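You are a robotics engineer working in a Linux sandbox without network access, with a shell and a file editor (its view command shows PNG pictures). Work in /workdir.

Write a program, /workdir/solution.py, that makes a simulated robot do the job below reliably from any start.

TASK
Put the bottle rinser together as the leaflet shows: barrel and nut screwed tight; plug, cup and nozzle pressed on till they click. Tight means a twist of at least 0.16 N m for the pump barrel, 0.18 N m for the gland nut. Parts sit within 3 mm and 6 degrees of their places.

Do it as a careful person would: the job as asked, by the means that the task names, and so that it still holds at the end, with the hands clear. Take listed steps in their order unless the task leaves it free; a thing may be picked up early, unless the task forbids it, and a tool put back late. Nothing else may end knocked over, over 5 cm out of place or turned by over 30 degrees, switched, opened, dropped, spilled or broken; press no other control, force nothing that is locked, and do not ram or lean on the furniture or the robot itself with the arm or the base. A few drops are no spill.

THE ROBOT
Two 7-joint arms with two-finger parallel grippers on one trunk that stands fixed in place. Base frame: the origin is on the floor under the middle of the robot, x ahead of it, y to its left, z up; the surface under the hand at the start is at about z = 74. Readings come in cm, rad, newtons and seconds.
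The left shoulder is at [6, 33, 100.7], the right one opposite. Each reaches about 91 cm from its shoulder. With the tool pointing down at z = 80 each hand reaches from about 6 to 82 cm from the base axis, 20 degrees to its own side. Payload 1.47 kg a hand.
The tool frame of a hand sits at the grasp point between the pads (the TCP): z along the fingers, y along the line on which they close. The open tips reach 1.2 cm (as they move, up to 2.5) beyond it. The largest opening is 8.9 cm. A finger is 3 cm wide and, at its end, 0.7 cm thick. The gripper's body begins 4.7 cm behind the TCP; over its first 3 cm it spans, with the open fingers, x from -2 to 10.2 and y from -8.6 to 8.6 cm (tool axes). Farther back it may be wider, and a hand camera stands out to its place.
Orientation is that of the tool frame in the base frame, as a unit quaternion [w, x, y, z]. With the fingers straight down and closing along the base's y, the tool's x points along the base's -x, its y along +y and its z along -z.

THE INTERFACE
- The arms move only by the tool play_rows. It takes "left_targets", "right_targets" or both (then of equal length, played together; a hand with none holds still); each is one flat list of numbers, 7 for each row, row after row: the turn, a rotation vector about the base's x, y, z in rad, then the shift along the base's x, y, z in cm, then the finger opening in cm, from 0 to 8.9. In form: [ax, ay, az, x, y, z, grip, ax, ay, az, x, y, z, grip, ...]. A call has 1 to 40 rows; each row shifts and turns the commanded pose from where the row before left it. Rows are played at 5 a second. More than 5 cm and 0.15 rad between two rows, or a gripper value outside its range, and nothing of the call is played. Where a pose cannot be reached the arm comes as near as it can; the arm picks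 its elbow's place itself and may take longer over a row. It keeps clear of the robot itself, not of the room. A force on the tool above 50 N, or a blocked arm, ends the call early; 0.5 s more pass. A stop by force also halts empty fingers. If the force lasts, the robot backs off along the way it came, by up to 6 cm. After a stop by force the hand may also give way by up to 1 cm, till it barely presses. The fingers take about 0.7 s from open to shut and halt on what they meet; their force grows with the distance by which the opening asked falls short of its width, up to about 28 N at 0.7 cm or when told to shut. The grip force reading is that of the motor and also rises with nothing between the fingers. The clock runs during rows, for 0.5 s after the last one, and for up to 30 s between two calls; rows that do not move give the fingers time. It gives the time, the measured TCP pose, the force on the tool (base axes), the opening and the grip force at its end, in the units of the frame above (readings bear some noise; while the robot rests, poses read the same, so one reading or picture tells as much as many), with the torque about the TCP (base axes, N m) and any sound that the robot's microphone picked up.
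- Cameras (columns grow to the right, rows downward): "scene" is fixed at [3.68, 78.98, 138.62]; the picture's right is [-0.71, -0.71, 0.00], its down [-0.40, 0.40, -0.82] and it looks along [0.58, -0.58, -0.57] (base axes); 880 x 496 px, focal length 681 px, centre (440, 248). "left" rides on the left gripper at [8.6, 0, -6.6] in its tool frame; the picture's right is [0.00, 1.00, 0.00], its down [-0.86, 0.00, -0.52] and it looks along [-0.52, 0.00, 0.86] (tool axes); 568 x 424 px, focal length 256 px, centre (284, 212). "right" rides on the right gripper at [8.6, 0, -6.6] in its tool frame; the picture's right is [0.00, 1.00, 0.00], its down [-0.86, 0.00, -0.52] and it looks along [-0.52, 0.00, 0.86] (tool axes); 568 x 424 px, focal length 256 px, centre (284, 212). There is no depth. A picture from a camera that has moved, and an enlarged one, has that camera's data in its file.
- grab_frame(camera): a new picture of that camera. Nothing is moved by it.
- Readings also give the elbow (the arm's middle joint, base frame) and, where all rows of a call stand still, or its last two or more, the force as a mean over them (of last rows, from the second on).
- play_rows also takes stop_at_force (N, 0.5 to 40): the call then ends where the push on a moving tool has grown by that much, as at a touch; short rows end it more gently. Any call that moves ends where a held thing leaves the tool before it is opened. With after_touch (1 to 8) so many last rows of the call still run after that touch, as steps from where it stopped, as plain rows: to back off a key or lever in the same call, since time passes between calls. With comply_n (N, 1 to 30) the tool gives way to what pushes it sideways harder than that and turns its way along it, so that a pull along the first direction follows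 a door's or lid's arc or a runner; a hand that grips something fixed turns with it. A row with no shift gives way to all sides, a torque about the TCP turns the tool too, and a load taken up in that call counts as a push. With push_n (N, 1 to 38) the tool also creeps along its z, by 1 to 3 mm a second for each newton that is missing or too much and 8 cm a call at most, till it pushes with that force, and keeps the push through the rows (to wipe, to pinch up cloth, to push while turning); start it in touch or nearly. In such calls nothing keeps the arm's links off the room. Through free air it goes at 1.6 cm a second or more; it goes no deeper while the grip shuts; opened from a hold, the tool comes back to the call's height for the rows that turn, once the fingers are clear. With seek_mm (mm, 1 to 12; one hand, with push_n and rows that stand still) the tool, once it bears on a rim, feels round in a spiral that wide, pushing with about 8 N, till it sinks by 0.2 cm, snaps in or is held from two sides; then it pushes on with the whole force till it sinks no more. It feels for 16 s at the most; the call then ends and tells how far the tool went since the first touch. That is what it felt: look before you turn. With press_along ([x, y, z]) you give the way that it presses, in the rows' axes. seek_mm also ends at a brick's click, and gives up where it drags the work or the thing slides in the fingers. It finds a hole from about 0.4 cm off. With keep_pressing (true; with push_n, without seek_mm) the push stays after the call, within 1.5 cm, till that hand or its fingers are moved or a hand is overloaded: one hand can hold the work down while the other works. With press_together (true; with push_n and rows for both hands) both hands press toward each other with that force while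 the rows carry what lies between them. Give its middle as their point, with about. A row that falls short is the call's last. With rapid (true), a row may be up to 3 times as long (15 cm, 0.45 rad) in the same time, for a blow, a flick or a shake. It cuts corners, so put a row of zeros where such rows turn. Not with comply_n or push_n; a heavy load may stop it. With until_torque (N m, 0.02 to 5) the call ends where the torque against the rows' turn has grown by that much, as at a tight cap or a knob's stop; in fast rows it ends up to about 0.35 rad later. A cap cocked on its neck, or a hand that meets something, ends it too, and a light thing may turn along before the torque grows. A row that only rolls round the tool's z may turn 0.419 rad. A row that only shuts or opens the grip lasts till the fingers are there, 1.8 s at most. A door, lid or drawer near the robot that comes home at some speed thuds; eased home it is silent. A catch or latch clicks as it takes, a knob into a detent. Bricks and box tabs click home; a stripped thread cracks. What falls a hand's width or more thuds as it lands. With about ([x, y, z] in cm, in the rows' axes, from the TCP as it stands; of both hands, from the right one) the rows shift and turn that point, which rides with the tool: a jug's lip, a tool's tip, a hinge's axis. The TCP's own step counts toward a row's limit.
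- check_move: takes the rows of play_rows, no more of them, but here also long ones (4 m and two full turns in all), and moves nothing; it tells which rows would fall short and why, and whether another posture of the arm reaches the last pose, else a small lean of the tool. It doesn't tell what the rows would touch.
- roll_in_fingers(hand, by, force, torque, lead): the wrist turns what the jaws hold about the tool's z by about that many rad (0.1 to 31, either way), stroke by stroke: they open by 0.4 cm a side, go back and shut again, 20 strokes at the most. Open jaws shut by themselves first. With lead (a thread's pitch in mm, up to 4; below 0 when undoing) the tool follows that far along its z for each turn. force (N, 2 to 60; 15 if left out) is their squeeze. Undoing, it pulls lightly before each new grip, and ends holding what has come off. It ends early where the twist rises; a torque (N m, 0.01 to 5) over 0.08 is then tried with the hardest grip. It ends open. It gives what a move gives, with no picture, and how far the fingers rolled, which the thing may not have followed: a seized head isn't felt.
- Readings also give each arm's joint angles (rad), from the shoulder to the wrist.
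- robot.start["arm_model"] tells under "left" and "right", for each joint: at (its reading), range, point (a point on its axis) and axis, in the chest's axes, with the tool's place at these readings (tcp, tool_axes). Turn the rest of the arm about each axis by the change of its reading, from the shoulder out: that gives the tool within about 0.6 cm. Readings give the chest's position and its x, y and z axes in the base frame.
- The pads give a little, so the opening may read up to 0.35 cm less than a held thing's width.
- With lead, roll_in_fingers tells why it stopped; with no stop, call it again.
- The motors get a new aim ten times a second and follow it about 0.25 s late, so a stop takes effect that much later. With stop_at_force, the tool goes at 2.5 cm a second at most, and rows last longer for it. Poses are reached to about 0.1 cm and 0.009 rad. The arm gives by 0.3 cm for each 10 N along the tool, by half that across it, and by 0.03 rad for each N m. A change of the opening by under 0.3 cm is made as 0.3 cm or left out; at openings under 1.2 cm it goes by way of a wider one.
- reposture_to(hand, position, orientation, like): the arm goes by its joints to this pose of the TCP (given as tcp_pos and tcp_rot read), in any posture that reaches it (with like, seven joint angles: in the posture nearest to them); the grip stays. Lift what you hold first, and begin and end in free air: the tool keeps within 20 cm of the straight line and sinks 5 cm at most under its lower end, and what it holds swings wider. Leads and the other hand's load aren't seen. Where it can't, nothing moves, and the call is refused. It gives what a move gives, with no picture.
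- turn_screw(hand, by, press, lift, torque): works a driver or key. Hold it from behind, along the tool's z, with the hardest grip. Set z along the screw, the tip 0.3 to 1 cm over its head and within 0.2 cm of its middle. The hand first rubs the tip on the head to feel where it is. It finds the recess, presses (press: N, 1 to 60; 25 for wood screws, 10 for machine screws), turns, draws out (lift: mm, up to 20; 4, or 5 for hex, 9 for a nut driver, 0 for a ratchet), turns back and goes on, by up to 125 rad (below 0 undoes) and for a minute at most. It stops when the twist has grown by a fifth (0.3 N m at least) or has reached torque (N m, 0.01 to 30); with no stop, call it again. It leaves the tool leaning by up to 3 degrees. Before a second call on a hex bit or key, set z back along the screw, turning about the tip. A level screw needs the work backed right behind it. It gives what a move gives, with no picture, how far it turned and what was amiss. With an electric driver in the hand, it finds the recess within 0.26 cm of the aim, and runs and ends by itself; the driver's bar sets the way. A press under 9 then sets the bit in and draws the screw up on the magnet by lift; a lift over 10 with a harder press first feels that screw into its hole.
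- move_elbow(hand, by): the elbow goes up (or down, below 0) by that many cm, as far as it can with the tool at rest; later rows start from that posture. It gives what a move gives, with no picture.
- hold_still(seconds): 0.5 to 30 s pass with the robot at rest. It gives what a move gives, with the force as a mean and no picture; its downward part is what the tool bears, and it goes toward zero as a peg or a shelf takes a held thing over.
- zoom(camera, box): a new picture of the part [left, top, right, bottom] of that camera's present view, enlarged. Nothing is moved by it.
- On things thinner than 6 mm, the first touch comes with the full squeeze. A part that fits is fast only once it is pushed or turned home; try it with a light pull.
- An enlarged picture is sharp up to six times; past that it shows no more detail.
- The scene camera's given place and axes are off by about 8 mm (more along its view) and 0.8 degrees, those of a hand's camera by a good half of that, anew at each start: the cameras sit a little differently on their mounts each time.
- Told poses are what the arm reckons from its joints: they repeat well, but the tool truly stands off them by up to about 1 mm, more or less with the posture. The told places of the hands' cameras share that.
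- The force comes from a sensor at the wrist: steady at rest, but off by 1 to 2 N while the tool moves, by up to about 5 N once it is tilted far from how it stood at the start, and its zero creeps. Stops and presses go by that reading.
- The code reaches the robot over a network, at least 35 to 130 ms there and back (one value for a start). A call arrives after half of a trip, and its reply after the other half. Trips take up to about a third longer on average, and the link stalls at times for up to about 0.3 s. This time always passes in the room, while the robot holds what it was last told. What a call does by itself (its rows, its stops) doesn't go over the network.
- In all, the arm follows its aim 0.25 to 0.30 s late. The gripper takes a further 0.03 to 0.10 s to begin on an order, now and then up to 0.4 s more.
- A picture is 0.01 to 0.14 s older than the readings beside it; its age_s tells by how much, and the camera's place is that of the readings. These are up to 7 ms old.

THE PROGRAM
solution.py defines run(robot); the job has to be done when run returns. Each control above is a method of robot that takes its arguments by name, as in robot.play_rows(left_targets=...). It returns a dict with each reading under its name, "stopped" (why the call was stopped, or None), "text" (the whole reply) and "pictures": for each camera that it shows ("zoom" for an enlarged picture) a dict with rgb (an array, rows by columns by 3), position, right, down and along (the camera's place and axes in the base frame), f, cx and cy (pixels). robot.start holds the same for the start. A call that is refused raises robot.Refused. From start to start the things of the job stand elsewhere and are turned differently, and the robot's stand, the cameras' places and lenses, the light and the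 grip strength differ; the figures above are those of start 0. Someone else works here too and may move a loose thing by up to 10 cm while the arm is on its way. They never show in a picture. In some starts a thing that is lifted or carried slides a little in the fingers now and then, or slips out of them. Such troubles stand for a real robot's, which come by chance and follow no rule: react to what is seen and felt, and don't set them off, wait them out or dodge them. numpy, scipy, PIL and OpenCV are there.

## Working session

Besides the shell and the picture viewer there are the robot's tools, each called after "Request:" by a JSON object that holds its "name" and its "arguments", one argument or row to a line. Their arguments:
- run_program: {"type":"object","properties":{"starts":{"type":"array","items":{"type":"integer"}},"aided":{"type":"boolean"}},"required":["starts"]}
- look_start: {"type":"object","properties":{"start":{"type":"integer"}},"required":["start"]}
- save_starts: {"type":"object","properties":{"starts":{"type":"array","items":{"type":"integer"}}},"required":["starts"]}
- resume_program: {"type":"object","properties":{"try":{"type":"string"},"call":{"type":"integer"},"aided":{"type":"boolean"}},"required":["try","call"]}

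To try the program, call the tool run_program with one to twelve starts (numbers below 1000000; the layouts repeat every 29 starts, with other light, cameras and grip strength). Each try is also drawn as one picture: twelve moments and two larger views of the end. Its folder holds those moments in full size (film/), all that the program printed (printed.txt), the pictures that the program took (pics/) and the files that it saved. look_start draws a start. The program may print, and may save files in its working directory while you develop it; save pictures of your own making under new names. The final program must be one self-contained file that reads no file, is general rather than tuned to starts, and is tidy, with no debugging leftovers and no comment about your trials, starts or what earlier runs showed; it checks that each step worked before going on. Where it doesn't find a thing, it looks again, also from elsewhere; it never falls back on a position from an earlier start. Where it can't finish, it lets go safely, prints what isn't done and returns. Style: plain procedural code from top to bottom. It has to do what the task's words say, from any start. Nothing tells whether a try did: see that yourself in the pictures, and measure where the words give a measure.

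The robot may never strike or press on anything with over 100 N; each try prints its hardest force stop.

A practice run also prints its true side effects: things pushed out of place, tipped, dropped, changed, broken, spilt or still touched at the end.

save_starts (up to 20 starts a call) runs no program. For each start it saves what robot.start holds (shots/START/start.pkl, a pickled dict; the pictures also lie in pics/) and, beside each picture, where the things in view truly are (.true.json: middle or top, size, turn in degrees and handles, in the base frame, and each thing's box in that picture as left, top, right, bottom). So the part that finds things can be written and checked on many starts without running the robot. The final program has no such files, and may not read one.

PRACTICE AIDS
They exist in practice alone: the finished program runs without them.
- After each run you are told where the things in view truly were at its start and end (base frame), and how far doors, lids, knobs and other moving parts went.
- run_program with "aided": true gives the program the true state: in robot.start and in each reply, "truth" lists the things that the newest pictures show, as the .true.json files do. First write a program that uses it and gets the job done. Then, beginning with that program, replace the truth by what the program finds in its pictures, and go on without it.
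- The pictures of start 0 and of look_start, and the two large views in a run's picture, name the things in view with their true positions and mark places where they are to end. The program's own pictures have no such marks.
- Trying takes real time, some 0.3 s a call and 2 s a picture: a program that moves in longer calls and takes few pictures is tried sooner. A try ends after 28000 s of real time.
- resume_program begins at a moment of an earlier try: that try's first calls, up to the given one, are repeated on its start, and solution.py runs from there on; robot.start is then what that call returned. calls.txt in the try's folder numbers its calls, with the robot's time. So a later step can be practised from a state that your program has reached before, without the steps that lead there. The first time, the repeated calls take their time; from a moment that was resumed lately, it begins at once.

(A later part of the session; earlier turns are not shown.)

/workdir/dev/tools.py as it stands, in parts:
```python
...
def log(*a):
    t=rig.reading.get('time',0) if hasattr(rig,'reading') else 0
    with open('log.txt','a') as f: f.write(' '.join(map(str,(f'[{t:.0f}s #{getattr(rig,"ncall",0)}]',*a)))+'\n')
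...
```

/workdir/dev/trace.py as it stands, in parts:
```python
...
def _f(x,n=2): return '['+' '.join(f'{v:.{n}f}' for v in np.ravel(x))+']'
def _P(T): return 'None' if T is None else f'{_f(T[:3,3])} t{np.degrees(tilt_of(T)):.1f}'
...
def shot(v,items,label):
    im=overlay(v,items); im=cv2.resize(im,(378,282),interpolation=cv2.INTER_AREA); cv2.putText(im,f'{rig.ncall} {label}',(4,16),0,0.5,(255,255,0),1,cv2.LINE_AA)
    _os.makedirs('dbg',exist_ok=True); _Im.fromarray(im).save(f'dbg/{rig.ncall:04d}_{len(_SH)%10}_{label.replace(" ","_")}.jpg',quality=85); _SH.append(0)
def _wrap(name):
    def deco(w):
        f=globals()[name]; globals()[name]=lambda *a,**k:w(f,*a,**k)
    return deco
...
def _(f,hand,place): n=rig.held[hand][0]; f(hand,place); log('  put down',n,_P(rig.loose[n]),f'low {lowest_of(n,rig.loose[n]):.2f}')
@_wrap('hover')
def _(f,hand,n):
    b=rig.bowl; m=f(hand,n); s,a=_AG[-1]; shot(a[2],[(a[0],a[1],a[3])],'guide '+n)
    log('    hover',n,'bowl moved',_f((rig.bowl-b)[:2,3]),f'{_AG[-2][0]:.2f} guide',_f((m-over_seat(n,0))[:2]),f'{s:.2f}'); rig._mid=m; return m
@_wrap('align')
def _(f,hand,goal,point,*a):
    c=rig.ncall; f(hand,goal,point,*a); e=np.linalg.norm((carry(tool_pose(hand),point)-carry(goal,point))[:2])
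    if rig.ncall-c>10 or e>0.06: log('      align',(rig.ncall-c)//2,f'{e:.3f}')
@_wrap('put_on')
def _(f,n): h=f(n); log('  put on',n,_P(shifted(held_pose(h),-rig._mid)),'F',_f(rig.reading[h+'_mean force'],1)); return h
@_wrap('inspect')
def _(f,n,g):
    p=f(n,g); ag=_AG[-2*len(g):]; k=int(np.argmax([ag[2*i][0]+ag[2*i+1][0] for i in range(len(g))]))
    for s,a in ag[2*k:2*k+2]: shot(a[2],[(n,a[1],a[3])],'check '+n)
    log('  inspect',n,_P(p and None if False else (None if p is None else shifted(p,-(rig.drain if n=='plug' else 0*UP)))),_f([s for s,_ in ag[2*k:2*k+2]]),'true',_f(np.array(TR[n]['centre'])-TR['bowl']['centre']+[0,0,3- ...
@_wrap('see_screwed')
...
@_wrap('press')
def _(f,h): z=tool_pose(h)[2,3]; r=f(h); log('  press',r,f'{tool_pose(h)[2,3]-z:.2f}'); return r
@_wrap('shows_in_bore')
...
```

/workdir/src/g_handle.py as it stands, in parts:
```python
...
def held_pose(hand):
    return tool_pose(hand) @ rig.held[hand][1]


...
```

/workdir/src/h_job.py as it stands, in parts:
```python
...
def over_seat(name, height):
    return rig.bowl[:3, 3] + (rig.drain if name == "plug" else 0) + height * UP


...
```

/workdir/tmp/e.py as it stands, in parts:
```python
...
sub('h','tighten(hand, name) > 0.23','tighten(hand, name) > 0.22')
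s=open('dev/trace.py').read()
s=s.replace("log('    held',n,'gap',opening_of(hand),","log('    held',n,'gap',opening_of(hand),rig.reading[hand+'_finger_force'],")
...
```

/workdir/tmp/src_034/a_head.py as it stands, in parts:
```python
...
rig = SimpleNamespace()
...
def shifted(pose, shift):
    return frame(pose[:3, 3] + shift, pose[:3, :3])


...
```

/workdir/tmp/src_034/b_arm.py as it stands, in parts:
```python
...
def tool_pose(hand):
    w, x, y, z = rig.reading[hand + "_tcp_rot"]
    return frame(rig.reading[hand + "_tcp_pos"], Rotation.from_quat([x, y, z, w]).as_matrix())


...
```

```bash
cd /workdir && cat src/g_*.py
```

```text
# ---------------------------------------------------------------- taking and putting down

# Width between the pads, height of the gripped point, its depth behind the finger tips, and
# the tool's pitches against the part with which it can be fitted.
GRIPS = {"bowl": (2.18, 2.4, 0.8, (0, 0.2)), "strainer": (5.39, 1.6, 0.8, (0, 0.25, -0.25)),
         "plug": (1.8, 1.55, 0.55, (0,)), "seal": (0.66, 0.25, 0.15, (0.6, 0.75)),
         "barrel": (3.42, 4.7, 1.5, (0,)), "ball": (1.4, 0.7, 0.45, (0,)),
         "spring": (2.15, 3.75, 0.75, (0,)), "plunger": (0.89, 7.8, 1.6, (0, 0.25, -0.25, 0.45)),
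         "bush": (1.81, 1.75, 0.45, (0,)), "nut": (4.2, 1.2, 0.4, (0,)),
         "grid": (5.5, 1.75, 0.33, (-0.65,)), "cup": (5.4, 3.1, 0.5, (0, 0.2)),
         "nozzle": (1.7, 1.1, 0.6, (0,))}
# Heights at which a part may be gripped just to turn it over or to bring it nearer.
SPARE_LEVELS = {"strainer": (1.2, 2.0), "plug": (1.5, 2.05), "seal": (), "barrel": (3.75, 5.0),
                "ball": (0.7,), "spring": (2.25, 3.3), "plunger": (5.8,), "bush": (1.6, 1.95),
                "nut": (0.8, 1.3), "grid": (1.75,), "cup": (3.05,), "nozzle": (0.9, 1.55), "bowl": ()}
SQUEEZED_TO = {"spring": 1.8}
MOST_LEAN = 1.02


def hold_of(name, pitch, level, aside, depth):
    """The part's pose in the tool frame when the pads take it across its axis."""
    axes = pointing_down((0, 0, 0), 0, pitch)[:3, :3].T
    return frame([aside, 0, tip_reach(GRIPS[name][0]) - depth], axes) @ frame(-level * UP)


def pitch_of(held):
    return np.arctan2(held[0, 2], -held[2, 2])


def wall_hold(pitch, side, depth):
    """The seal stays round only if it is held by its wall; a finger's corner fits into its hole."""
    corner = frame([-1.5, 0, tip_reach(GRIPS["seal"][0])], pointing_down((0, 0, 0), 0, pitch)[:3, :3].T)
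    return corner @ frame([-depth / np.tan(2 * pitch), 1.46 * side, depth - height_of("seal")])


def fitting_holds(name):
    """Holds with which the part can be fitted, as (price, held); the best one comes first."""
    _, level, depth, pitches = GRIPS[name]
    if name == "seal":
        return [(0, wall_hold(pitch, side, level + depth)) for pitch in pitches for side in (-1, 1)]
    asides = {"grid": (0.9,), "plug": (0,), "ball": (0, 0.6, -0.6, 1, -1)}.get(name, (0, 0.6, -0.6))
    return [(abs(pitch) + abs(aside) + 5 * higher, hold_of(name, pitch, level, aside, depth - higher))
            for pitch in pitches for aside in asides for higher in (0, 0.1)]


def spare_holds(name, pitches):
    return [(0.3 * index + 0.4 * abs(aside) + 0.5 * (0.9 - depth), hold_of(name, pitch, level, aside, depth))
            for index, level in enumerate(SPARE_LEVELS[name]) for pitch in pitches
            for aside in (0, -0.65, 0.65, -1.05, 1.05) for depth in (0.9, 0.5, 0.22)]


def openings_for(name):
    """The fingers' opening on their way to the part, and on it."""
    width = GRIPS[name][0]
    return width + (1.0 if name == "seal" else 1.2), SQUEEZED_TO.get(name, width)


def stays_up(name, pose, tool):
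    """Whether the finger tips and the camera stay above the level that the part lies on."""
    shut = openings_for(name)[1]
    corners = [(x, y * (shut / 2 + 0.7), tip_reach(shut)) for x in (-1.5, 1.5) for y in (-1, 1)]
    return carry(tool, corners + [(11.5, 0, -5)])[:, 2].min() > lowest_of(name, pose) - 0.05


def grasps_of(name, pose, holds):
    """Yields the ways to take a part with one of these holds as (hand, held, tool), best first."""
    level = turn(UP * np.arctan2(pose[1, 2], pose[0, 2])) @ turn([0, tilt_of(pose), 0])
    spun = [frame(pose[:3, 3], level @ turn(UP * spin)) for spin in YAWS]
    points, options = np.r_[obstacles(name), points_of(name, pose)], []
    for price, held in holds:
        for tool in np.array(spun) @ inverse(held):
            lean, roll = np.arccos(np.clip(-tool[2, 2], -1, 1)), abs(tool[2, 1])
            if lean < MOST_LEAN and roll < 0.55 and stays_up(name, pose, tool):
                options += [(price + 0.4 * lean + roll + effort(hand, tool), hand, held, tool)
                            for hand in HANDS if within_reach(hand, tool)]
    return cheapest_first(options, lambda hand, _, tool: tightness(hand, tool, openings_for(name), points))


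def room_round(spots, name):
    """How far the part would be from the boards and the other parts at these spots, up to 6 cm."""
    rims = [carry(pose, line_edges(rim_of(board))[0]) for board, pose in rig.boards.items()]
    points = np.concatenate(rims + [obstacles(name)[::3]])
    gaps = np.linalg.norm(spots[:, None, :2] - points[:, :2], axis=2).min(axis=1)
    return np.minimum(gaps - size_of(name), 6)


def free_spots(name, hand):
    """Two places on the bare table in front of the hand, well away from everything."""
    spots = np.array([(x, y * SIDE[hand], TABLE) for x in (34, 37, 40, 43) for y in range(2, 32, 2)])
    room = room_round(spots, name)
    score = room - 0.05 * np.abs(spots[:, :2] - [40, 20 * SIDE[hand]]).sum(axis=1)
    return [spots[index] for index in np.argsort(-score)[:4:3] if room[index] > 1]


def places_for(name, hand, held, lean):
    """Yields tool poses of this lean that put the held part on a free spot, best first."""
    points, options = obstacles(name), []
    level = pointing_down((0, 0, 0), 0, lean)
    if abs(lean) > MOST_LEAN or not stays_up(name, level @ held, level):
        return iter(())
    for index, spot in enumerate(free_spots(name, hand)):
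        for yaw in YAWS:
            tool = pointing_down((0, 0, 0), yaw, lean)
            below = [*middle_of(name, tool @ held)[:2], lowest_of(name, tool @ held)]
            tool = shifted(tool, spot - below)
            options.append((0.5 * index + effort(hand, tool), tool))
    found = cheapest_first(options, lambda tool: tightness(hand, tool, openings_for(name), points))
    return (tool for tool, in found)


def plan_standing(name, pose):
    """A grasp of the part and a pose that then stands it on a free spot, or None."""
    pitches = (0, 0.25, -0.25, 0.45, -0.45, 0.62, -0.62, 0.8, -0.8, 0.96, -0.96)
    holds = [(price + 0.3 * abs(pitch_of(held)), held) for price, held in spare_holds(name, pitches)
             if stays_up(name, np.eye(4), inverse(held))]
    for hand, held, tool in islice(grasps_of(name, pose, fitting_holds(name) + holds), 12):
        for place in places_for(name, hand, held, pitch_of(held)):
            return hand, held, tool, place
    return None


def plan_laying(name, pose):
    """A grasp of the part and a pose that lays it down so that it can be stood up next."""
    tilt = tilt_of(pose)
    pitches = [sign * tilt + lean for sign in (-1, 1) for lean in (0, 0.3, -0.3, 0.6, -0.6, 0.95)]
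    lying = tilt if 0.8 < tilt < 1.9 else np.pi / 2
    for hand, held, tool in islice(grasps_of(name, pose, spare_holds(name, pitches)), 30):
        leans = [(pitch_of(held) + sign * lying + np.pi) % (2 * np.pi) - np.pi for sign in (-1, 1)]
        for lean in sorted(leans, key=abs):
            for place in islice(places_for(name, hand, held, lean), 0, 24, 3):
                if tilt > 1.9 or plan_standing(name, place @ held):
                    return hand, held, tool, place
    return None


def held_pose(hand):
    return tool_pose(hand) @ rig.held[hand][1]


def is_gripped(hand, name):
    """Whether the fingers stand as far apart as they do on this part; the cup gives a little."""
    expected = GRIPS[name][0] - (0.35 if name == "cup" else 0.1)
    return abs(opening_of(hand) - expected) < (0.2 if name == "spring" else 0.4)


def see_held(hand):
    """Checks that the part is still between the pads, and refits its pose there.

    One picture says little about distance, so unless the part has slid down or swung round,
    it is moved only across the line of sight.
    """
    name, held = rig.held[hand]
    if not is_gripped(hand, name):
        raise Trouble(f"the {name} is not held as it should be")
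    if name in ("bowl", "ball", "cup"):
        return
    view, reaches = close_up(hand, name, shifted(held_pose(hand), -0.3 * UP), 1), (0.2, 0.1, 0.05, 0.03)
    pose, gripped = view.tool @ held, carry(view.tool, [0, 0, tip_reach(GRIPS[name][0]) - 0.4])
    sight, across = unit(gripped - view.camera[:3, 3]), view.tool[:3, 1]
    basis = frame(gripped, np.c_[np.cross(across, sight), across, sight])

    def refitted(start, swing=1e-4):
        if name == "spring":
            return start
        return fit(name, start, [view], reaches[1:], (0.1, 0.05, 1e-4, 1e-4, swing, 1e-4), basis)

    options = [(0, refitted(pose))]
    for slide in np.arange(0.25, GRIPS[name][2] + 0.9, 0.45):
        slid = fit(name, shifted(pose, -slide * UP), [view], reaches, (1e-4, 1e-4, 0.3) + (1e-4,) * 3)
        if abs(slid[2, 3] - pose[2, 3]) > 0.2:
            options.append((0.04, refitted(slid)))
    for swing in (0, 0.15, -0.15) if name not in ("spring", "seal") else ():
        swung = refitted(basis @ frame(axes=turn([0, swing, 0])) @ inverse(basis) @ pose, 0.1)
        angle = np.linalg.norm(difference(swung, pose)[:3])
        if angle > 0.02:
            options.append((0.06 + 0.4 * angle, swung))
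    score, pose = max(((agreement(name, option, view) - doubt, option) for doubt, option in options),
                      key=lambda option: option[0])
    if score > 0.22:
        rig.held[hand] = name, inverse(view.tool) @ pose
    elif name != "spring":
        raise Trouble(f"the {name} is not seen between the fingers")


def take(name, hand, held, tool, views):
    """Grips a loose part and lifts it a little."""
    pose, (wide, shut) = rig.loose[name], openings_for(name)
    top = points_of(name, pose)[:, 2].max() if name != "bowl" else TABLE + 6
    back = approach_of(tool) * max(top + 2 - carry(tool, hand_points(round(shut, 1)))[:, 2].min(), 2)
    travel(hand, shifted(tool, back), min(wide + 2, OPEN))
    rest(hand)
    if name not in ("spring", "ball"):
        view, others = close_up(hand, name, pose), things(name)
        again = fit(name, pose, views + [view], (0.12, 0.06), SETTLED if tilt_of(pose) < 0.02 else FREE,
                    others=others)
        if agreement(name, again, view, others) < 0.17:
            raise Trouble(f"the {name} is no longer where it was")
        tool, pose = again @ inverse(pose) @ tool, again
    rig.grip[hand] = wide
    go(hand, [shifted(tool, back)] * 3)
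    move(hand, tool, 1.0, stop_at_force=6)
    rest(hand)
    if np.linalg.norm((tool_pose(hand) - tool)[:3, 3]) > 0.45:
        raise Trouble(f"the fingers met something on their way to the {name}")
    truly = inverse(tool_pose(hand)) @ pose
    set_grip(hand, SQUEEZED_TO.get(name, 0))
    if not is_gripped(hand, name):
        raise Trouble(f"the fingers did not close on the {name}")
    rig.held[hand] = name, shifted(truly, (held - truly)[:3] @ [0, 0, GRIPS[name][1], 1] * [0, 1, 0])
    del rig.loose[name]
    go(hand, [shifted(rig.aim[hand], 2.5 * approach_of(tool))], 0.7)
    rest(hand)
    see_held(hand)


def release(hand, opening, lift):
    """Lets the part go, first only loosely so that the pads still guide it, and draws back."""
    name = rig.held[hand][0]
    rig.held[hand] = None
    if name != "seal":
        set_grip(hand, GRIPS[name][0] + 0.4)
    set_grip(hand, opening)
    go(hand, [shifted(rig.aim[hand], lift * approach_of(rig.aim[hand]))], 1.5)


def lower(hand, goal, beyond):
    """Goes down to the goal and a little beyond it, till the tool touches something."""
    if not move(hand, shifted(goal, 0.7 * UP), 0.5, stop_at_force=3)["stopped"]:
        move(hand, shifted(goal, -beyond * UP), 0.2, stop_at_force=2.5)
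    rest(hand)


def put_down(hand, place):
    """Sets the held part on the table from about this pose of the tool."""
    name = rig.held[hand][0]
    travel(hand, shifted(place, 2.5 * UP))
    rest(hand)
    see_held(hand)
    held = rig.held[hand][1]
    if tilt_of(place @ held) < 0.3:
        place = upright_over(held, (place @ held)[:3, 3], place)
    lower(hand, shifted(place, UP * (TABLE - lowest_of(name, place @ held))), 0.3)
    rig.loose[name] = shifted(held_pose(hand), UP * (TABLE - lowest_of(name, held_pose(hand))))
    release(hand, openings_for(name)[0] + (0.6 if name != "seal" else 0), 3)


def upright_over(held, target, like):
    """The tool pose nearest to the given one that holds the part upright with its foot there."""
    tool = frame(axes=tipped((like @ held)[:3, 2]).T @ like[:3, :3])
    return shifted(tool, target - (tool @ held)[:3, 3])


def shift_seal(pose):
    """Takes the seal round its outside, too lightly to squash it, and sets it down a little aside."""
    points, middle = obstacles("seal"), middle_of("seal", pose)
    start = np.array([*middle[:2], lowest_of("seal", pose)])
    spots = start + 4.5 * CIRCLE
    floors = floor_under(spots[:, None] + np.r_[2.2 * CIRCLE, CIRCLE])
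    room = np.linalg.norm(spots[:, None, :2] - points[:, :2], axis=2).min(axis=1, initial=6)
    best = np.argmax(room - 5 * np.ptp(floors, axis=1) - abs(floors.max(axis=1) - start[2]))
    end = np.array([*spots[best, :2], floors[best].max()])
    tools = [pointing_down(start + UP * (tip_reach(3.5) + 0.05), yaw) for yaw in YAWS]
    options = [(effort(hand, tool), hand, tool) for hand in HANDS for tool in tools]
    for hand, tool in cheapest_first(options, lambda hand, tool: tightness(hand, tool, (4.6, 3.5), points)):
        travel(hand, shifted(tool, 2.5 * UP), 4.6)
        lower(hand, tool, 0)
        set_grip(hand, 3.42)
        over = shifted(tool, UP * (max(end[2] - start[2], 0) + 1.1))
        play(hand, rows_through(hand, [over, shifted(over, (end - start) * [1, 1, 0])], 0.8))
        lower(hand, shifted(rig.aim[hand], UP * (end[2] - start[2] + tool[2, 3] - rig.aim[hand][2, 3])), -0.1)
        set_grip(hand, 4.6)
        rig.loose["seal"] = frame([*rig.aim[hand][:2, 3], end[2]])
        return rise(hand, rig.aim[hand][2, 3] + 3)
    raise Trouble("the fingers can't get at the seal")


def fetch(name):
    """Gets the part into a hand, ready to be fitted; stands it up or frees it first if it has to."""
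    for _ in range(6):
        views = seek(name)
        pose = rig.loose[name]
        for hand, held, tool in grasps_of(name, pose, fitting_holds(name)):
            take(name, hand, held, tool, views)
            return hand
        if name == "seal":
            shift_seal(pose)
        elif plan := plan_standing(name, pose) or plan_laying(name, pose):
            take(name, *plan[:3], views)
            put_down(plan[0], plan[3])
        else:
            raise Trouble(f"the fingers can't get at the {name}")
    raise Trouble(f"the {name} won't come to lie as it should")
```

```bash
cd /workdir && cat src/h_*.py
```

```text
# ---------------------------------------------------------------- fitting a part

# What guides each part in, then heights of the part's foot over the table: just above the guide,
# how far it is lowered, below which it has entered, and where it ends up.
SEATS = {"strainer": ("bowl", 1.65, 0.6, 1.02, 0.8), "plug": ("drain", 2.0, 0.9, 1.75, 0.85),
         "seal": ("bowl", 3.6, 3.2, 3.5, 1.35), "barrel": ("bowl", 3.55, 2.5, 3.05, 1.87),
         "ball": ("barrel", 9.7, 9.2, 9.45, 2.9), "spring": ("barrel", 9.7, 6.5, 8.8, 3.15),
         "plunger": ("barrel", 9.7, 7.6, 9.2, 7.68), "bush": ("plunger", 17.5, 8.8, 16.4, 8.76),
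         "nut": ("bush", 10.3, 9.45, 9.65, 8.51), "grid": ("nut", 10.0, 5.2, 5.8, 5.45),
         "cup": ("plunger", 17.5, 12.2, 16.4, 12.45), "nozzle": ("plunger", 17.5, 16.2, 17.1, 16.15)}
LEAD, THREAD = 0.3, 0.85
ASIDES = ((0, 0), (-0.12, 0), (0.12, 0), (0, 0.12), (0, -0.12), (-0.22, 0), (0.22, 0))


def fitted_pose(name):
    return shifted(rig.bowl, rig.drain + 0.8 * UP if name == "drain" else rig.fitted[name])


def over_seat(name, height):
    return rig.bowl[:3, 3] + (rig.drain if name == "plug" else 0) + height * UP


def stack_top():
    return max([3.2] + [shift[2] + height_of(name) for name, shift in rig.fitted.items() if name != "bowl"])


def align(hand, goal, point, within=0.03):
    """Brings a point of the tool exactly over its place; a hop each time frees the joints."""
    aim = goal
    for count in range(10):
        go(hand, [shifted(aim, 0.4 * UP), aim][count == 0:], 1.0)
        rest(hand)
        off = (carry(tool_pose(hand), point) - carry(goal, point)) * [1, 1, 0]
        if np.linalg.norm(off) < within + 0.003 * count:
            break
        aim = shifted(rig.aim[hand], (aim - rig.aim[hand])[:3, 3] - 0.4 * off)


def fitting_pose(hand, name):
    """A good pose of the tool with the held part over its seat."""
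    held, options, joints = rig.held[hand][1], [], joints_of(hand)
    yaws = [(0, yaw) for yaw in YAWS]
    if name == "plug":
        azimuth = np.arctan2(rig.drain[1], rig.drain[0])
        yaws = [(3 * abs(off) + 0.4 * flip, azimuth + off + flip * np.pi)
                for off in (0, -0.12, 0.12, -0.24, 0.24) for flip in (0, 1)]
    for price, yaw in yaws:
        tool = upright_over(held, over_seat(name, SEATS[name][1]), pointing_down((0, 0, 0), yaw))
        options.append((price + effort(hand, tool), tool))

    def turning(tool):
        posture = posture_for(hand, tool)
        return None if posture is None else 0.05 * abs(posture[6] - joints[6])

    for tool, in cheapest_first(options, turning):
        return tool
    raise Trouble(f"the {hand} hand can't reach the seat of the {name}")


def see_guide(hand, name):
    """The middle of what guides the held part into its seat."""
    guide = SEATS[name][0]
    pose, others = fitted_pose(guide), things(guide) + [(name, held_pose(hand))]
    if guide == "bowl":
        return pose[:3, 3]
    view = zoom_on(hand, pose[:3, 3] + UP * (height_of(guide) - 0.3), 1.2 + min(radius_of(guide), 2))
    ahead = unit((pose - view.camera)[:3, 3] * [1, 1, 0])
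    fits = [fit(guide, shifted(pose, off * ahead), [view], reaches, (0.2, 0.2) + (1e-4,) * 4, others=others)
            for off, reaches in ((0, (0.2, 0.1, 0.05, 0.03)), *((k / 10, (0.05, 0.03)) for k in range(-2, 3)))]
    scores = [agreement(guide, seen, view, others) for seen in fits]
    return np.array([*(fits[np.argmax(scores)] if max(scores) > 0.3 else pose)[:2, 3], TABLE])


def hover(hand, name):
    """Holds the part over the rinser and looks at both."""
    tool = fitting_pose(hand, name)
    for _ in range(3):
        before = rig.bowl
        travel(hand, upright_over(rig.held[hand][1], over_seat(name, stack_top() + 5), tool))
        rest(hand)
        see_held(hand)
        if name != "grid":
            see_bowl(hand)
        if np.linalg.norm(rig.bowl - before) < 1.5:
            break


def enter(hand, name, aside):
    """Lowers the held part into its seat, this far aside in the tool's axes; tells if it went in."""
    _, entry, bottom, entered, _ = SEATS[name]
    hover(hand, name)
    held = rig.held[hand][1]
    goal = upright_over(held, see_guide(hand, name) + entry * UP, rig.aim[hand])
    goal = shifted(goal, unit(goal[:3, :2].T * [1, 1, 0]).T @ aside)
    go(hand, [shifted(goal, UP * (rig.aim[hand] - goal)[2, 3])])
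    if not move(hand, goal, 0.5, stop_at_force=4)["stopped"]:
        align(hand, goal, held[:3, 3])
        move(hand, shifted(rig.aim[hand], UP * (bottom - entry)), 0.25 if entry - bottom < 3 else 0.4,
             stop_at_force=3)
    rest(hand)
    if name == "barrel" and held_pose(hand)[2, 3] > TABLE + entered:
        see_held(hand)
    return held_pose(hand)[2, 3] < TABLE + entered


def put_on(name, pressed=False):
    """Fetches the part and gets it into its seat; gives the hand, which still holds it."""
    hand, presses = fetch(name), 0
    for aside in ASIDES[:3 if name == "cup" else None]:
        if enter(hand, name, aside):
            presses += 1
            if not pressed or press(hand, name) or name == "cup" or presses > 2:
                return hand
    raise Trouble(f"the {name} won't go in")


def count_as_fitted(name):
    height = SEATS[name][4] + (THREAD if name in ("barrel", "nut") else 0)
    rig.fitted[name] = over_seat(name, height) - rig.bowl[:3, 3]


def leave(hand):
    """Lets go of a part that is in its seat."""
    name = rig.held[hand][0]
    count_as_fitted(name)
    release(hand, 2.7 if name == "plug" else openings_for(name)[0], 2)


def unfit(name, why):
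    """Counts the part as loose again, so that it is looked for and fitted anew."""
    rig.loose[name] = fitted_pose(name)
    del rig.fitted[name]
    raise Trouble(why)


def inspect(name, guesses):
    """Looks at a fitted part from two sides; gives its pose against the bowl, if it is there."""
    hand, tools = two_looks(name, shifted(rig.bowl, guesses[0][:3, 3]), 14 + 1.4 * size_of(name))
    views, of_bowl = [], []
    for tool in tools:
        look_from(hand, tool)
        of_bowl.append(see_bowl(hand))
        views.append(close_up(hand, name, shifted(rig.bowl, guesses[0][:3, 3]), 1.5))
    bowl = fit("bowl", rig.bowl, of_bowl, (0.1, 0.05), UPRIGHT, others=things("bowl"))
    rig.bowl, others = frame([*bowl[:2, 3], TABLE]), things(name)
    poses = [fit(name, bowl @ guess, views, (0.25, 0.12, 0.06, 0.04), (0.3, 0.3, 0.4, 0.1, 0.1, 1e-4),
                 others=others) for guess in guesses]
    scores = [np.mean([agreement(name, pose, view, others) for view in views]) for pose in poses]
    return inverse(bowl) @ poses[np.argmax(scores)] if max(scores) > 0.3 else None


def seat_guesses(name, *heights):
    return [frame(over_seat(name, height) - rig.bowl[:3, 3]) for height in (SEATS[name][4], *heights)]


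def is_seated(name, pose):
    """Whether a pose against the bowl is the part's seat; if so, it is noted."""
    if pose is None:
        return False
    off = pose[:3, 3] - seat_guesses(name)[0][:3, 3]
    if np.linalg.norm(off[:2]) > 0.24 or abs(off[2]) > 0.22 or tilt_of(pose) > 0.075:
        return False
    rig.fitted[name] = pose[:3, 3]
    return True


def lay_in(name):
    """A part that only has to be laid or slid in."""
    if name not in rig.fitted:
        leave(put_on(name))
    if not is_seated(name, inspect(name, seat_guesses(name, SEATS[name][4] + 0.55))):
        unfit(name, f"the {name} doesn't sit right")


def point_fingers(opening, tips, yaws):
    """Brings the working hand's finger tips just over a place; gives the hand and its pose there."""
    hand = rig.working or "right"
    for yaw in yaws:
        tool = pointing_down(tips + UP * tip_reach(opening), yaw)
        if posture_for(hand, tool) is not None:
            travel(hand, shifted(tool, UP * 1.5), opening)
            align(hand, rig.aim[hand], [0, 0, 2.5], 0.06)
            return hand, tool
    raise Trouble(f"the {hand} hand can't reach into the bowl")


def lay_in_seal(name):
    """The seal is dropped over the boss; if it hangs askew, its high side is brushed down.

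    Once it is all round the boss, the barrel takes it down the rest of the way.
    """
    if name not in rig.fitted:
        leave(put_on(name))
    askew = [frame(height * UP - 0.11 * way, tipped(rise * UP - 0.55 * way))
             for way in CIRCLE[::3] for height, rise in ((2.69, 0.81), (2.3, 1.4))]
    for count in range(4):
        pose = inspect(name, seat_guesses(name) + askew)
        if pose is None or np.linalg.norm(pose[:2, 3]) > 0.8:
            break
        if is_seated(name, pose) or count == 3 or points_of(name, pose)[:, 2].max() < 3.3:
            return
        high = -unit(pose[:3, 2] * [1, 1, 0])
        azimuth = np.arctan2(high[1], high[0])
        hand, tool = point_fingers(0, over_seat(name, 3.33) - 2 * high, (azimuth, azimuth + np.pi))
        move(hand, tool, 0.5, stop_at_force=3)
        move(hand, shifted(tool, 1.8 * high), 0.3, stop_at_force=3)
    unfit(name, "the seal is not round the boss")


def look_down_barrel():
    hand = rig.working or "right"
    away = rig.bowl[:3, 3] - shoulder_of(hand)
    tool = pointing_down((0, 0, 0), np.arctan2(away[1], away[0]) + np.pi / 2 * SIDE[hand])
    look_from(hand, shifted(tool, fitted_pose("barrel")[:3, 3] + 21 * UP - (tool @ rig.mount[hand])[:3, 3]))
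    return zoom_on(hand, over_seat("barrel", 8), 1.8)


def drop_in(name):
    """The ball and the spring vanish in the barrel, so they are looked for down its bore."""
    if name not in rig.fitted:
        leave(put_on(name))
    view = look_down_barrel()
    if not shows_in_bore(view, name):
        unfit(name, f"the {name} is not in the barrel")


def shows_in_bore(view, name):
    """The ball shows as a grey disc on the red boss, the spring as a bright ring high up."""
    def colours(radii, height):
        points = fitted_pose("barrel")[:3, 3] + np.array(radii)[:, None, None] * CIRCLE
        points[..., 2] = TABLE + height
        return sample(log_colours(view, 1.5), project(view, points))

    if name == "ball":
        redness = [np.median(colours(radii, 3.4) @ [1, -1, 0]) for radii in ((0.3, 0.5), (0.8, 0.9))]
        return redness[1] - redness[0] > 0.2
    light = colours(np.arange(0.85, 1.2, 0.015), 7.55)[..., 1]
    darkest = np.maximum(np.minimum.accumulate(light), np.minimum.accumulate(light[::-1])[::-1])
    return np.median((light - darkest).max(axis=0)) > 0.55


# ---------------------------------------------------------------- pressing and screwing

def downward(hand):
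    """The way to press; it leans a little, as the arm gives under the load."""
    return (-UP - 0.2 * unit((rig.bowl[:3, 3] - shoulder_of(hand)) * [1, 1, 0])).tolist()


def press(hand, name):
    """Pushes down harder and harder and then eases off; tells whether the part clicked."""
    idle, clicks = rest(hand)[2], rig.clicks
    for force in (12, 17, 22, 27):
        if rig.clicks == clicks:
            play(hand, still_rows(hand, 5), push_n=force, press_along=downward(hand))
    if rig.clicks > clicks:
        rig.clicked.add(name)
    for _ in range(12):
        load = rest(hand)[2] - idle
        if load < 2.5:
            break
        move(hand, shifted(rig.aim[hand], UP * max(0.03 * load, 0.3)))
    return name in rig.clicked


def press_on(name):
    """A part that has to click; if it didn't in the grip, the finger tips press on its top."""
    if name not in rig.fitted:
        leave(put_on(name, pressed=True))
    for _ in range(3):
        pose = inspect(name, seat_guesses(name, SEATS[name][4] + 0.65))
        if name in rig.clicked and is_seated(name, pose):
            return
        if pose is None or tilt_of(pose) > 0.2 or np.linalg.norm((pose - seat_guesses(name)[0])[:2, 3]) > 0.35:
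            break
        rig.fitted[name] = pose[:3, 3]
        azimuth = np.arctan2(rig.drain[1], rig.drain[0])
        hand, tool = point_fingers(4.4 if name == "cup" else 0,
                                   carry(rig.bowl @ pose, height_of(name) * UP), (azimuth, azimuth + np.pi))
        move(hand, shifted(tool, -0.4 * UP), 0.3, stop_at_force=3)
        if not press(hand, name) and is_seated(name, pose):
            rig.clicked.add(name)
    if name in rig.clicked:
        raise Trouble(f"the {name} clicked but isn't seen in its seat")
    unfit(name, f"the {name} did not click in")


def orbit(hand, name, angle, lead=0.0):
    """Rows that take the tool round a fitted part's axis, sinking by the lead at each turn."""
    count, axis = int(abs(angle) / 0.135) + 1, fitted_pose(name)
    return rows_through(hand, [axis @ frame(UP * lead * a / (2 * np.pi), turn(UP * a)) @ inverse(axis)
                               @ rig.aim[hand] for a in angle * np.arange(1, count + 1) / count], 3)


def twist_on(hand, name):
    force = rest(hand)
    lever = (tool_pose(hand) - fitted_pose(name))[:3, 3] / 100
    return rig.reading[hand + "_torque"][2] + np.cross(lever, force)[2]


def tighten(hand, name):
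    """Twists the part home while pressing down, so that the table holds the bowl.

    Gives the twist that was reached.
    """
    twists = [twist_on(hand, name)]
    set_grip(hand, 0)
    play(hand, still_rows(hand, 3), push_n=11, press_along=downward(hand))
    for push in [11] * 5 + [13] * 3 + [15] * 2:
        angle = 0.13 if twists[-1] - twists[0] < 0.08 else 0.04
        play(hand, orbit(hand, name, -angle) + still_rows(hand, 1), push_n=push, press_along=downward(hand))
        twists.append(twist_on(hand, name))
        if twists[-1] - twists[0] > 0.27:
            break
    set_grip(hand, openings_for(name)[0])
    return max(twists) - max(twists[0], twist_on(hand, name))


def turning_pose(hand, name):
    """The tool's pose at the start of a stroke; round the nut it leans, to miss the plunger."""
    held = hold_of(name, -0.32, 0.75, -0.9, 0.45) if name == "nut" else fitting_holds(name)[0][1]
    away = fitted_pose(name)[:3, 3] - shoulder_of(hand)
    return fitted_pose(name) @ frame(axes=turn(UP * (np.arctan2(away[1], away[0]) - np.pi + 2))) @ inverse(held)


def see_screwed(hand, name):
    """Measures how high a part stands on its thread."""
    see_bowl(hand)
    pose, others = fitted_pose(name), things(name)
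    view = close_up(hand, name, pose)
    poses = [fit(name, shifted(pose, UP * off), [view], (0.2, 0.1, 0.05), (0.1, 0.1, 0.4, 0.02, 0.02, 1e-4),
                 others=others) for off in (0, 0.4, -0.4)]
    scores = [agreement(name, pose, view, others) for pose in poses]
    if max(scores) < 0.3 or tilt_of(poses[np.argmax(scores)]) > 0.1:
        if rig.fitted[name][2] > SEATS[name][4] + 0.65:
            unfit(name, f"the {name} is not on its thread")
        raise Trouble(f"the {name} isn't seen on its thread")
    rig.fitted[name] = middle_of(name, poses[np.argmax(scores)]) - UP * height_of(name) / 2 - rig.bowl[:3, 3]


def screw_on(name):
    """Runs the part down its thread stroke by stroke, and tightens it."""
    wide, seat = openings_for(name)[0], SEATS[name][4]
    if name not in rig.fitted:
        hand = put_on(name)
        if name == "barrel":
            rig.fitted[name] = (held_pose(hand) - rig.bowl)[:3, 3]
            play(hand, orbit(hand, name, -1.0, LEAD), until_torque=0.08)
        leave(hand)
    hand, firm = rig.working or "right", False
    tool = turning_pose(hand, name)
    travel(hand, shifted(tool, UP * (stack_top() + 1 - rig.fitted[name][2])), wide)
    rest(hand)
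    see_screwed(hand, name)
    for _ in range(12):
        tool = turning_pose(hand, name)
        if move(hand, tool, 0.5, stop_at_force=5)["stopped"]:
            raise Trouble(f"the fingers met something on their way round the {name}")
        align(hand, tool, carry(inverse(tool), middle_of(name, fitted_pose(name))), 0.05)
        if rig.fitted[name][2] < seat + (0.22 if firm else 0.06):
            if tighten(hand, name) > 0.22:
                return see_screwed(hand, name)
        else:
            set_grip(hand, 0)
            firm = bool(play(hand, orbit(hand, name, -4, LEAD), until_torque=0.08)["stopped"])
            set_grip(hand, wide)
        turned = turn_vector(tool[:3, :3] @ rig.aim[hand][:3, :3].T)[2]
        play(hand, orbit(hand, name, (turned + 1) % (2 * np.pi) - 1))
        rest(hand)
        see_screwed(hand, name)
    raise Trouble(f"the {name} won't tighten")


# ---------------------------------------------------------------- the job

def begin(robot):
    start = robot.start
    rig.robot, rig.reading = robot, dict(start)
    rig.chest = frame(start["chest position"], np.array(start["chest axes"]).T)
    rig.arms = {hand: {key: np.array(value, float) for key, value in start["arm_model"][hand].items()}
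                for hand in HANDS}
    rig.mount, rig.focal, rig.picture_size, rig.aim, rig.aim_weight = {}, {}, {}, {}, {}
    for hand in HANDS:
        picture = start["pictures"][hand]
        camera = camera_pose(picture)
        rig.mount[hand] = inverse(frame(start[hand + "_tcp_pos"], camera[:3, :3] @ CAMERA_AXES.T)) @ camera
        rig.focal[hand], rig.picture_size[hand] = picture["f"], np.array(picture["rgb"].shape[1::-1])
        reset_aim(hand)
    rig.grip, rig.held, rig.working = dict.fromkeys(HANDS, OPEN), dict.fromkeys(HANDS), None
    rig.loose, rig.fitted, rig.clicked, rig.clicks, rig.surveys = {}, {}, set(), 0, 0
    rig.ground = np.full(MAP_SHAPE, TABLE, np.float32)
    rig.chance = np.random.default_rng(0)


def get_ready():
    """Looks over the table, calibrates both hand cameras on the bowl and finds everything."""
    for hand in HANDS:
        reposture(hand, parking_pose(hand), posture_for(hand, parking_pose(hand)))
    views = survey()
    find_furniture(views)
    rig.loose["bowl"] = find_bowl(views)
    for hand in ("right", "left"):
        rig.loose["bowl"] = calibrate(hand, rig.loose["bowl"], 4)
        remount(hand, rig.mount[hand], views)
    find_furniture(views)
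    find_parts(views)


def find_drain(views):
    places = [shifted(rig.bowl, 5.39 * heading(angle) + 0.8 * UP) for angle in np.arange(0, 6.28, 0.09)]
    others = [("bowl", rig.bowl)]
    scores = [sum(agreement("drain", fit("drain", place, [view], (0.15,), SETTLED), view, others)
                  for view in views[:2]) for place in places]
    drain = fit("drain", places[np.argmax(scores)], views, (0.2, 0.1, 0.05), SETTLED, others=others)
    if max(agreement("drain", drain, view, others) for view in views) < 0.35:
        raise Trouble("the drain is not seen in the bowl")
    rig.drain = (drain - rig.bowl)[:3, 3] * [1, 1, 0]


def set_up_bowl(name):
    """Brings the bowl to a free place where both hands can work all round it."""
    if name not in rig.fitted:
        hand = fetch(name)
        spots = np.array([(x, y, TABLE) for x in (35, 36, 37, 38) for y in range(-8, 11)])
        room = room_round(spots, name) - 0.1 * np.abs(spots - [37, 1, TABLE]).sum(axis=1)
        put_down(hand, upright_over(rig.held[hand][1], spots[room.argmax()], rig.aim[hand]))
        rig.bowl, rig.fitted[name] = frame([*rig.loose.pop(name)[:2, 3], TABLE]), np.zeros(3)
    for hand in (rig.working, *(other for other in HANDS if other != rig.working)):
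        rig.bowl = frame([*calibrate(hand, rig.bowl, 6)[:2, 3], TABLE])
    hand, tools = two_looks(name, rig.bowl, 24)
    views = []
    for tool in tools:
        look_from(hand, tool)
        views.append(see_bowl(hand))
    find_drain(views)


STEPS = (("bowl", set_up_bowl), ("strainer", lay_in), ("plug", press_on), ("seal", lay_in_seal),
         ("barrel", screw_on), ("ball", drop_in), ("spring", drop_in), ("plunger", lay_in),
         ("bush", lay_in), ("nut", screw_on), ("grid", lay_in), ("cup", press_on), ("nozzle", press_on))


def note_fall(hand):
    """Notes where a part that has left the fingers is to be looked for: in its seat, or below them."""
    name, pose = rig.held[hand][0], held_pose(hand)
    rig.held[hand] = None
    if name != "bowl" and np.linalg.norm((pose[:3, 3] - over_seat(name, 0))[:2]) < 2.5:
        count_as_fitted(name)
    else:
        rig.loose[name] = shifted(pose, UP * (floor_under(pose[:3, 3]) - lowest_of(name, pose)))


def free_hands():
    """After a mishap: puts down what is still held, lets go and lifts the hand clear."""
    hand = rig.working
    if hand is None:
        return
    rest(hand, 1)
    reset_aim(hand)
    if rig.held[hand] and opening_of(hand) > rig.grip[hand] + 0.2:
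        name, held = rig.held[hand]
        now = np.arctan2(rig.aim[hand][2, 0], -rig.aim[hand][2, 2])
        for place in chain(*(places_for(name, hand, held, lean) for lean in (pitch_of(held), now))):
            try:
                put_down(hand, place)
            except Trouble:
                reset_aim(hand)
            break
    if rig.held[hand]:
        note_fall(hand)
    if rig.grip[hand] < opening_of(hand) - 0.15:
        set_grip(hand, opening_of(hand) + 1)
    for _ in range(2):
        move(hand, shifted(rig.aim[hand], UP * max(TABLE + 12 - rig.aim[hand][2, 3], 0)), 2)


def persist(step, *arguments):
    """Tries a step again after each mishap; tells whether it was done in the end."""
    for _ in range(10):
        try:
            step(*arguments)
            return True
        except (Trouble, rig.robot.Refused) as trouble:
            print(trouble)
            free_hands()
            if isinstance(trouble, Lost):
                break
    return False


def run(robot):
    begin(robot)
    left = list(STEPS)
    if persist(get_ready):
        while left and persist(left[0][1], left[0][0]):
            del left[0]
    if rig.working:
        persist(park, rig.working)
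    print("Not fitted: " + ", ".join(name for name, _ in left) if left else "The rinser is together.")
```

```bash
cd /workdir && python3 - <<'E'
s=open('dev/trace.py').read()
a=s.index("@_wrap('hover')"); b=s.index("@_wrap('align')")
s=s[:a]+'''@_wrap('hover')
def _(f,hand,n):
    b=rig.bowl; _AG.clear(); f(hand,n); log('    hover',n,'bowl moved',_f((rig.bowl-b)[:2,3]),f'{_AG[-1][0]:.2f}' if _AG else '')
@_wrap('see_guide')
def _(f,hand,n):
    _AG.clear(); m=f(hand,n); rig._mid=m
    if _AG: s,a=max(_AG,key=lambda x:x[0]); shot(a[2],[(a[0],a[1],a[3])],'guide '+n); log('    guide',n,_f((m-over_seat(n,0))[:2]),_f([s for s,_ in _AG]))
    return m
@_wrap('enter')
def _(f,h,n,aside): r=f(h,n,aside); log('  enter',n,aside,r,_P(shifted(held_pose(h),-rig._mid)),'F',_f(rig.reading[h+'_mean force'],1)); return r
@_wrap('shift_seal')
def _(f,p): log('  shift seal',_P(p)); f(p); log('  shifted seal',_P(rig.loose['seal']))
@_wrap('note_fall')
def _(f,h): n=rig.held[h][0]; p=held_pose(h); f(h); log('  fell',n,_P(p),'fitted' if n in rig.fitted else 'loose')
'''+s[b:]
a=s.index("@_wrap('put_on')"); b=s.index("@_wrap('inspect')")
s=s[:a]+s[b:]
s=s.replace("def _(f,h): z=tool_pose(h)[2,3]; r=f(h); log('  press'","def _(f,h,n): z=tool_pose(h)[2,3]; r=f(h,n); log('  press'")
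open('dev/trace.py','w').write(s)
E
./mk.sh dev/tools.py dev/trace.py && python3 -c "import solution" && cat lg.sh sl.sh dev/sh.py dev/st.py && du -sh runs && df -h . | tail -1
```

```text
#!/bin/sh
for d in /workdir/runs/$1; do echo "#### $d"; sed 's/   */  /g' $d/log.txt | grep -E "${2:-.}" | cut -c1-${3:-220}; done
#!/bin/sh
# sl.sh run first last [width]
sed 's/   */ /g' /workdir/runs/$1/log.txt | awk -v a=$2 -v b=$3 '{n=$2; gsub(/[^0-9]/,"",n); if(n+0>=a&&n+0<=b)print}' | grep -v 'stops so far: [0-9]*, the hardest at [0-9]* N$' | sed 's/^\[[0-9]*s /[/; s/; the commanded pose.*//; s/stopped in row//; s/play_rows//; s/stop_at_force/saf/; s/(left hand): //; s/(right hand): //' | cut -c1-${4:-170}; echo
import sys,glob
from PIL import Image
# usage: sh.py run first last [pattern] ; several runs separated by commas
ims=[]
for r in sys.argv[1].split(','):
    for d in sorted(glob.glob(f'/workdir/runs/{r}')):
        for f in sorted(glob.glob(d+'/dbg/*.jpg')):
            n=int(f.split('/')[-1][:4])
            if int(sys.argv[2])<=n<=int(sys.argv[3]) and (len(sys.argv)<5 or any(p in f.split('/')[-1] for p in sys.argv[4].split(','))): ims.append(Image.open(f))
ims=ims[:25]; c=min(5,len(ims)); r=(len(ims)+c-1)//c; S=Image.new('RGB',(378*c,282*r))
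for k,i in enumerate(ims): S.paste(i,(378*(k%c),282*(k//c)))
S.save('/workdir/tmp/a.png')
import re,glob,sys,collections,numpy as np
rows=collections.defaultdict(list); odd=[]
for d in sorted(glob.glob('/workdir/runs/'+sys.argv[1])):
    first=False
    for l in open(d+'/log.txt'):
        if ' take ' in l: first=True
        m=re.search(r'#(\d+)\].*held (\w+) gap (\S+) (\S+) moved \[(.*?)\] (\S+)deg agree \[(.*)\]',l)
        if m and m[2]!='bowl':
            v=[*map(float,m[5].split()),float(m[6])]; a=[*map(float,m[7].split())]
            rows[m[2],first].append(v+[max(a),float(m[4])]); first=False
            if m[2] not in('seal','cup') and (abs(v[3])>2.5 or np.linalg.norm(v[:3])>0.25 or len(a)>1): odd.append(f"{d[-8:]} #{m[1]} {m[2]} {m[3]} {v} {a}")
np.set_printoptions(precision=2,suppress=True)
for k in sorted(rows): r=np.array(rows[k]); print(k,len(r),'med',np.median(r,0),'mad',np.median(abs(r-np.median(r,0)),0)[:4],'minagree',r[:,4].min())
print('\n'.join(odd))
3.2G	runs
/dev/vda        252G  5.2G   76G   7% /
```

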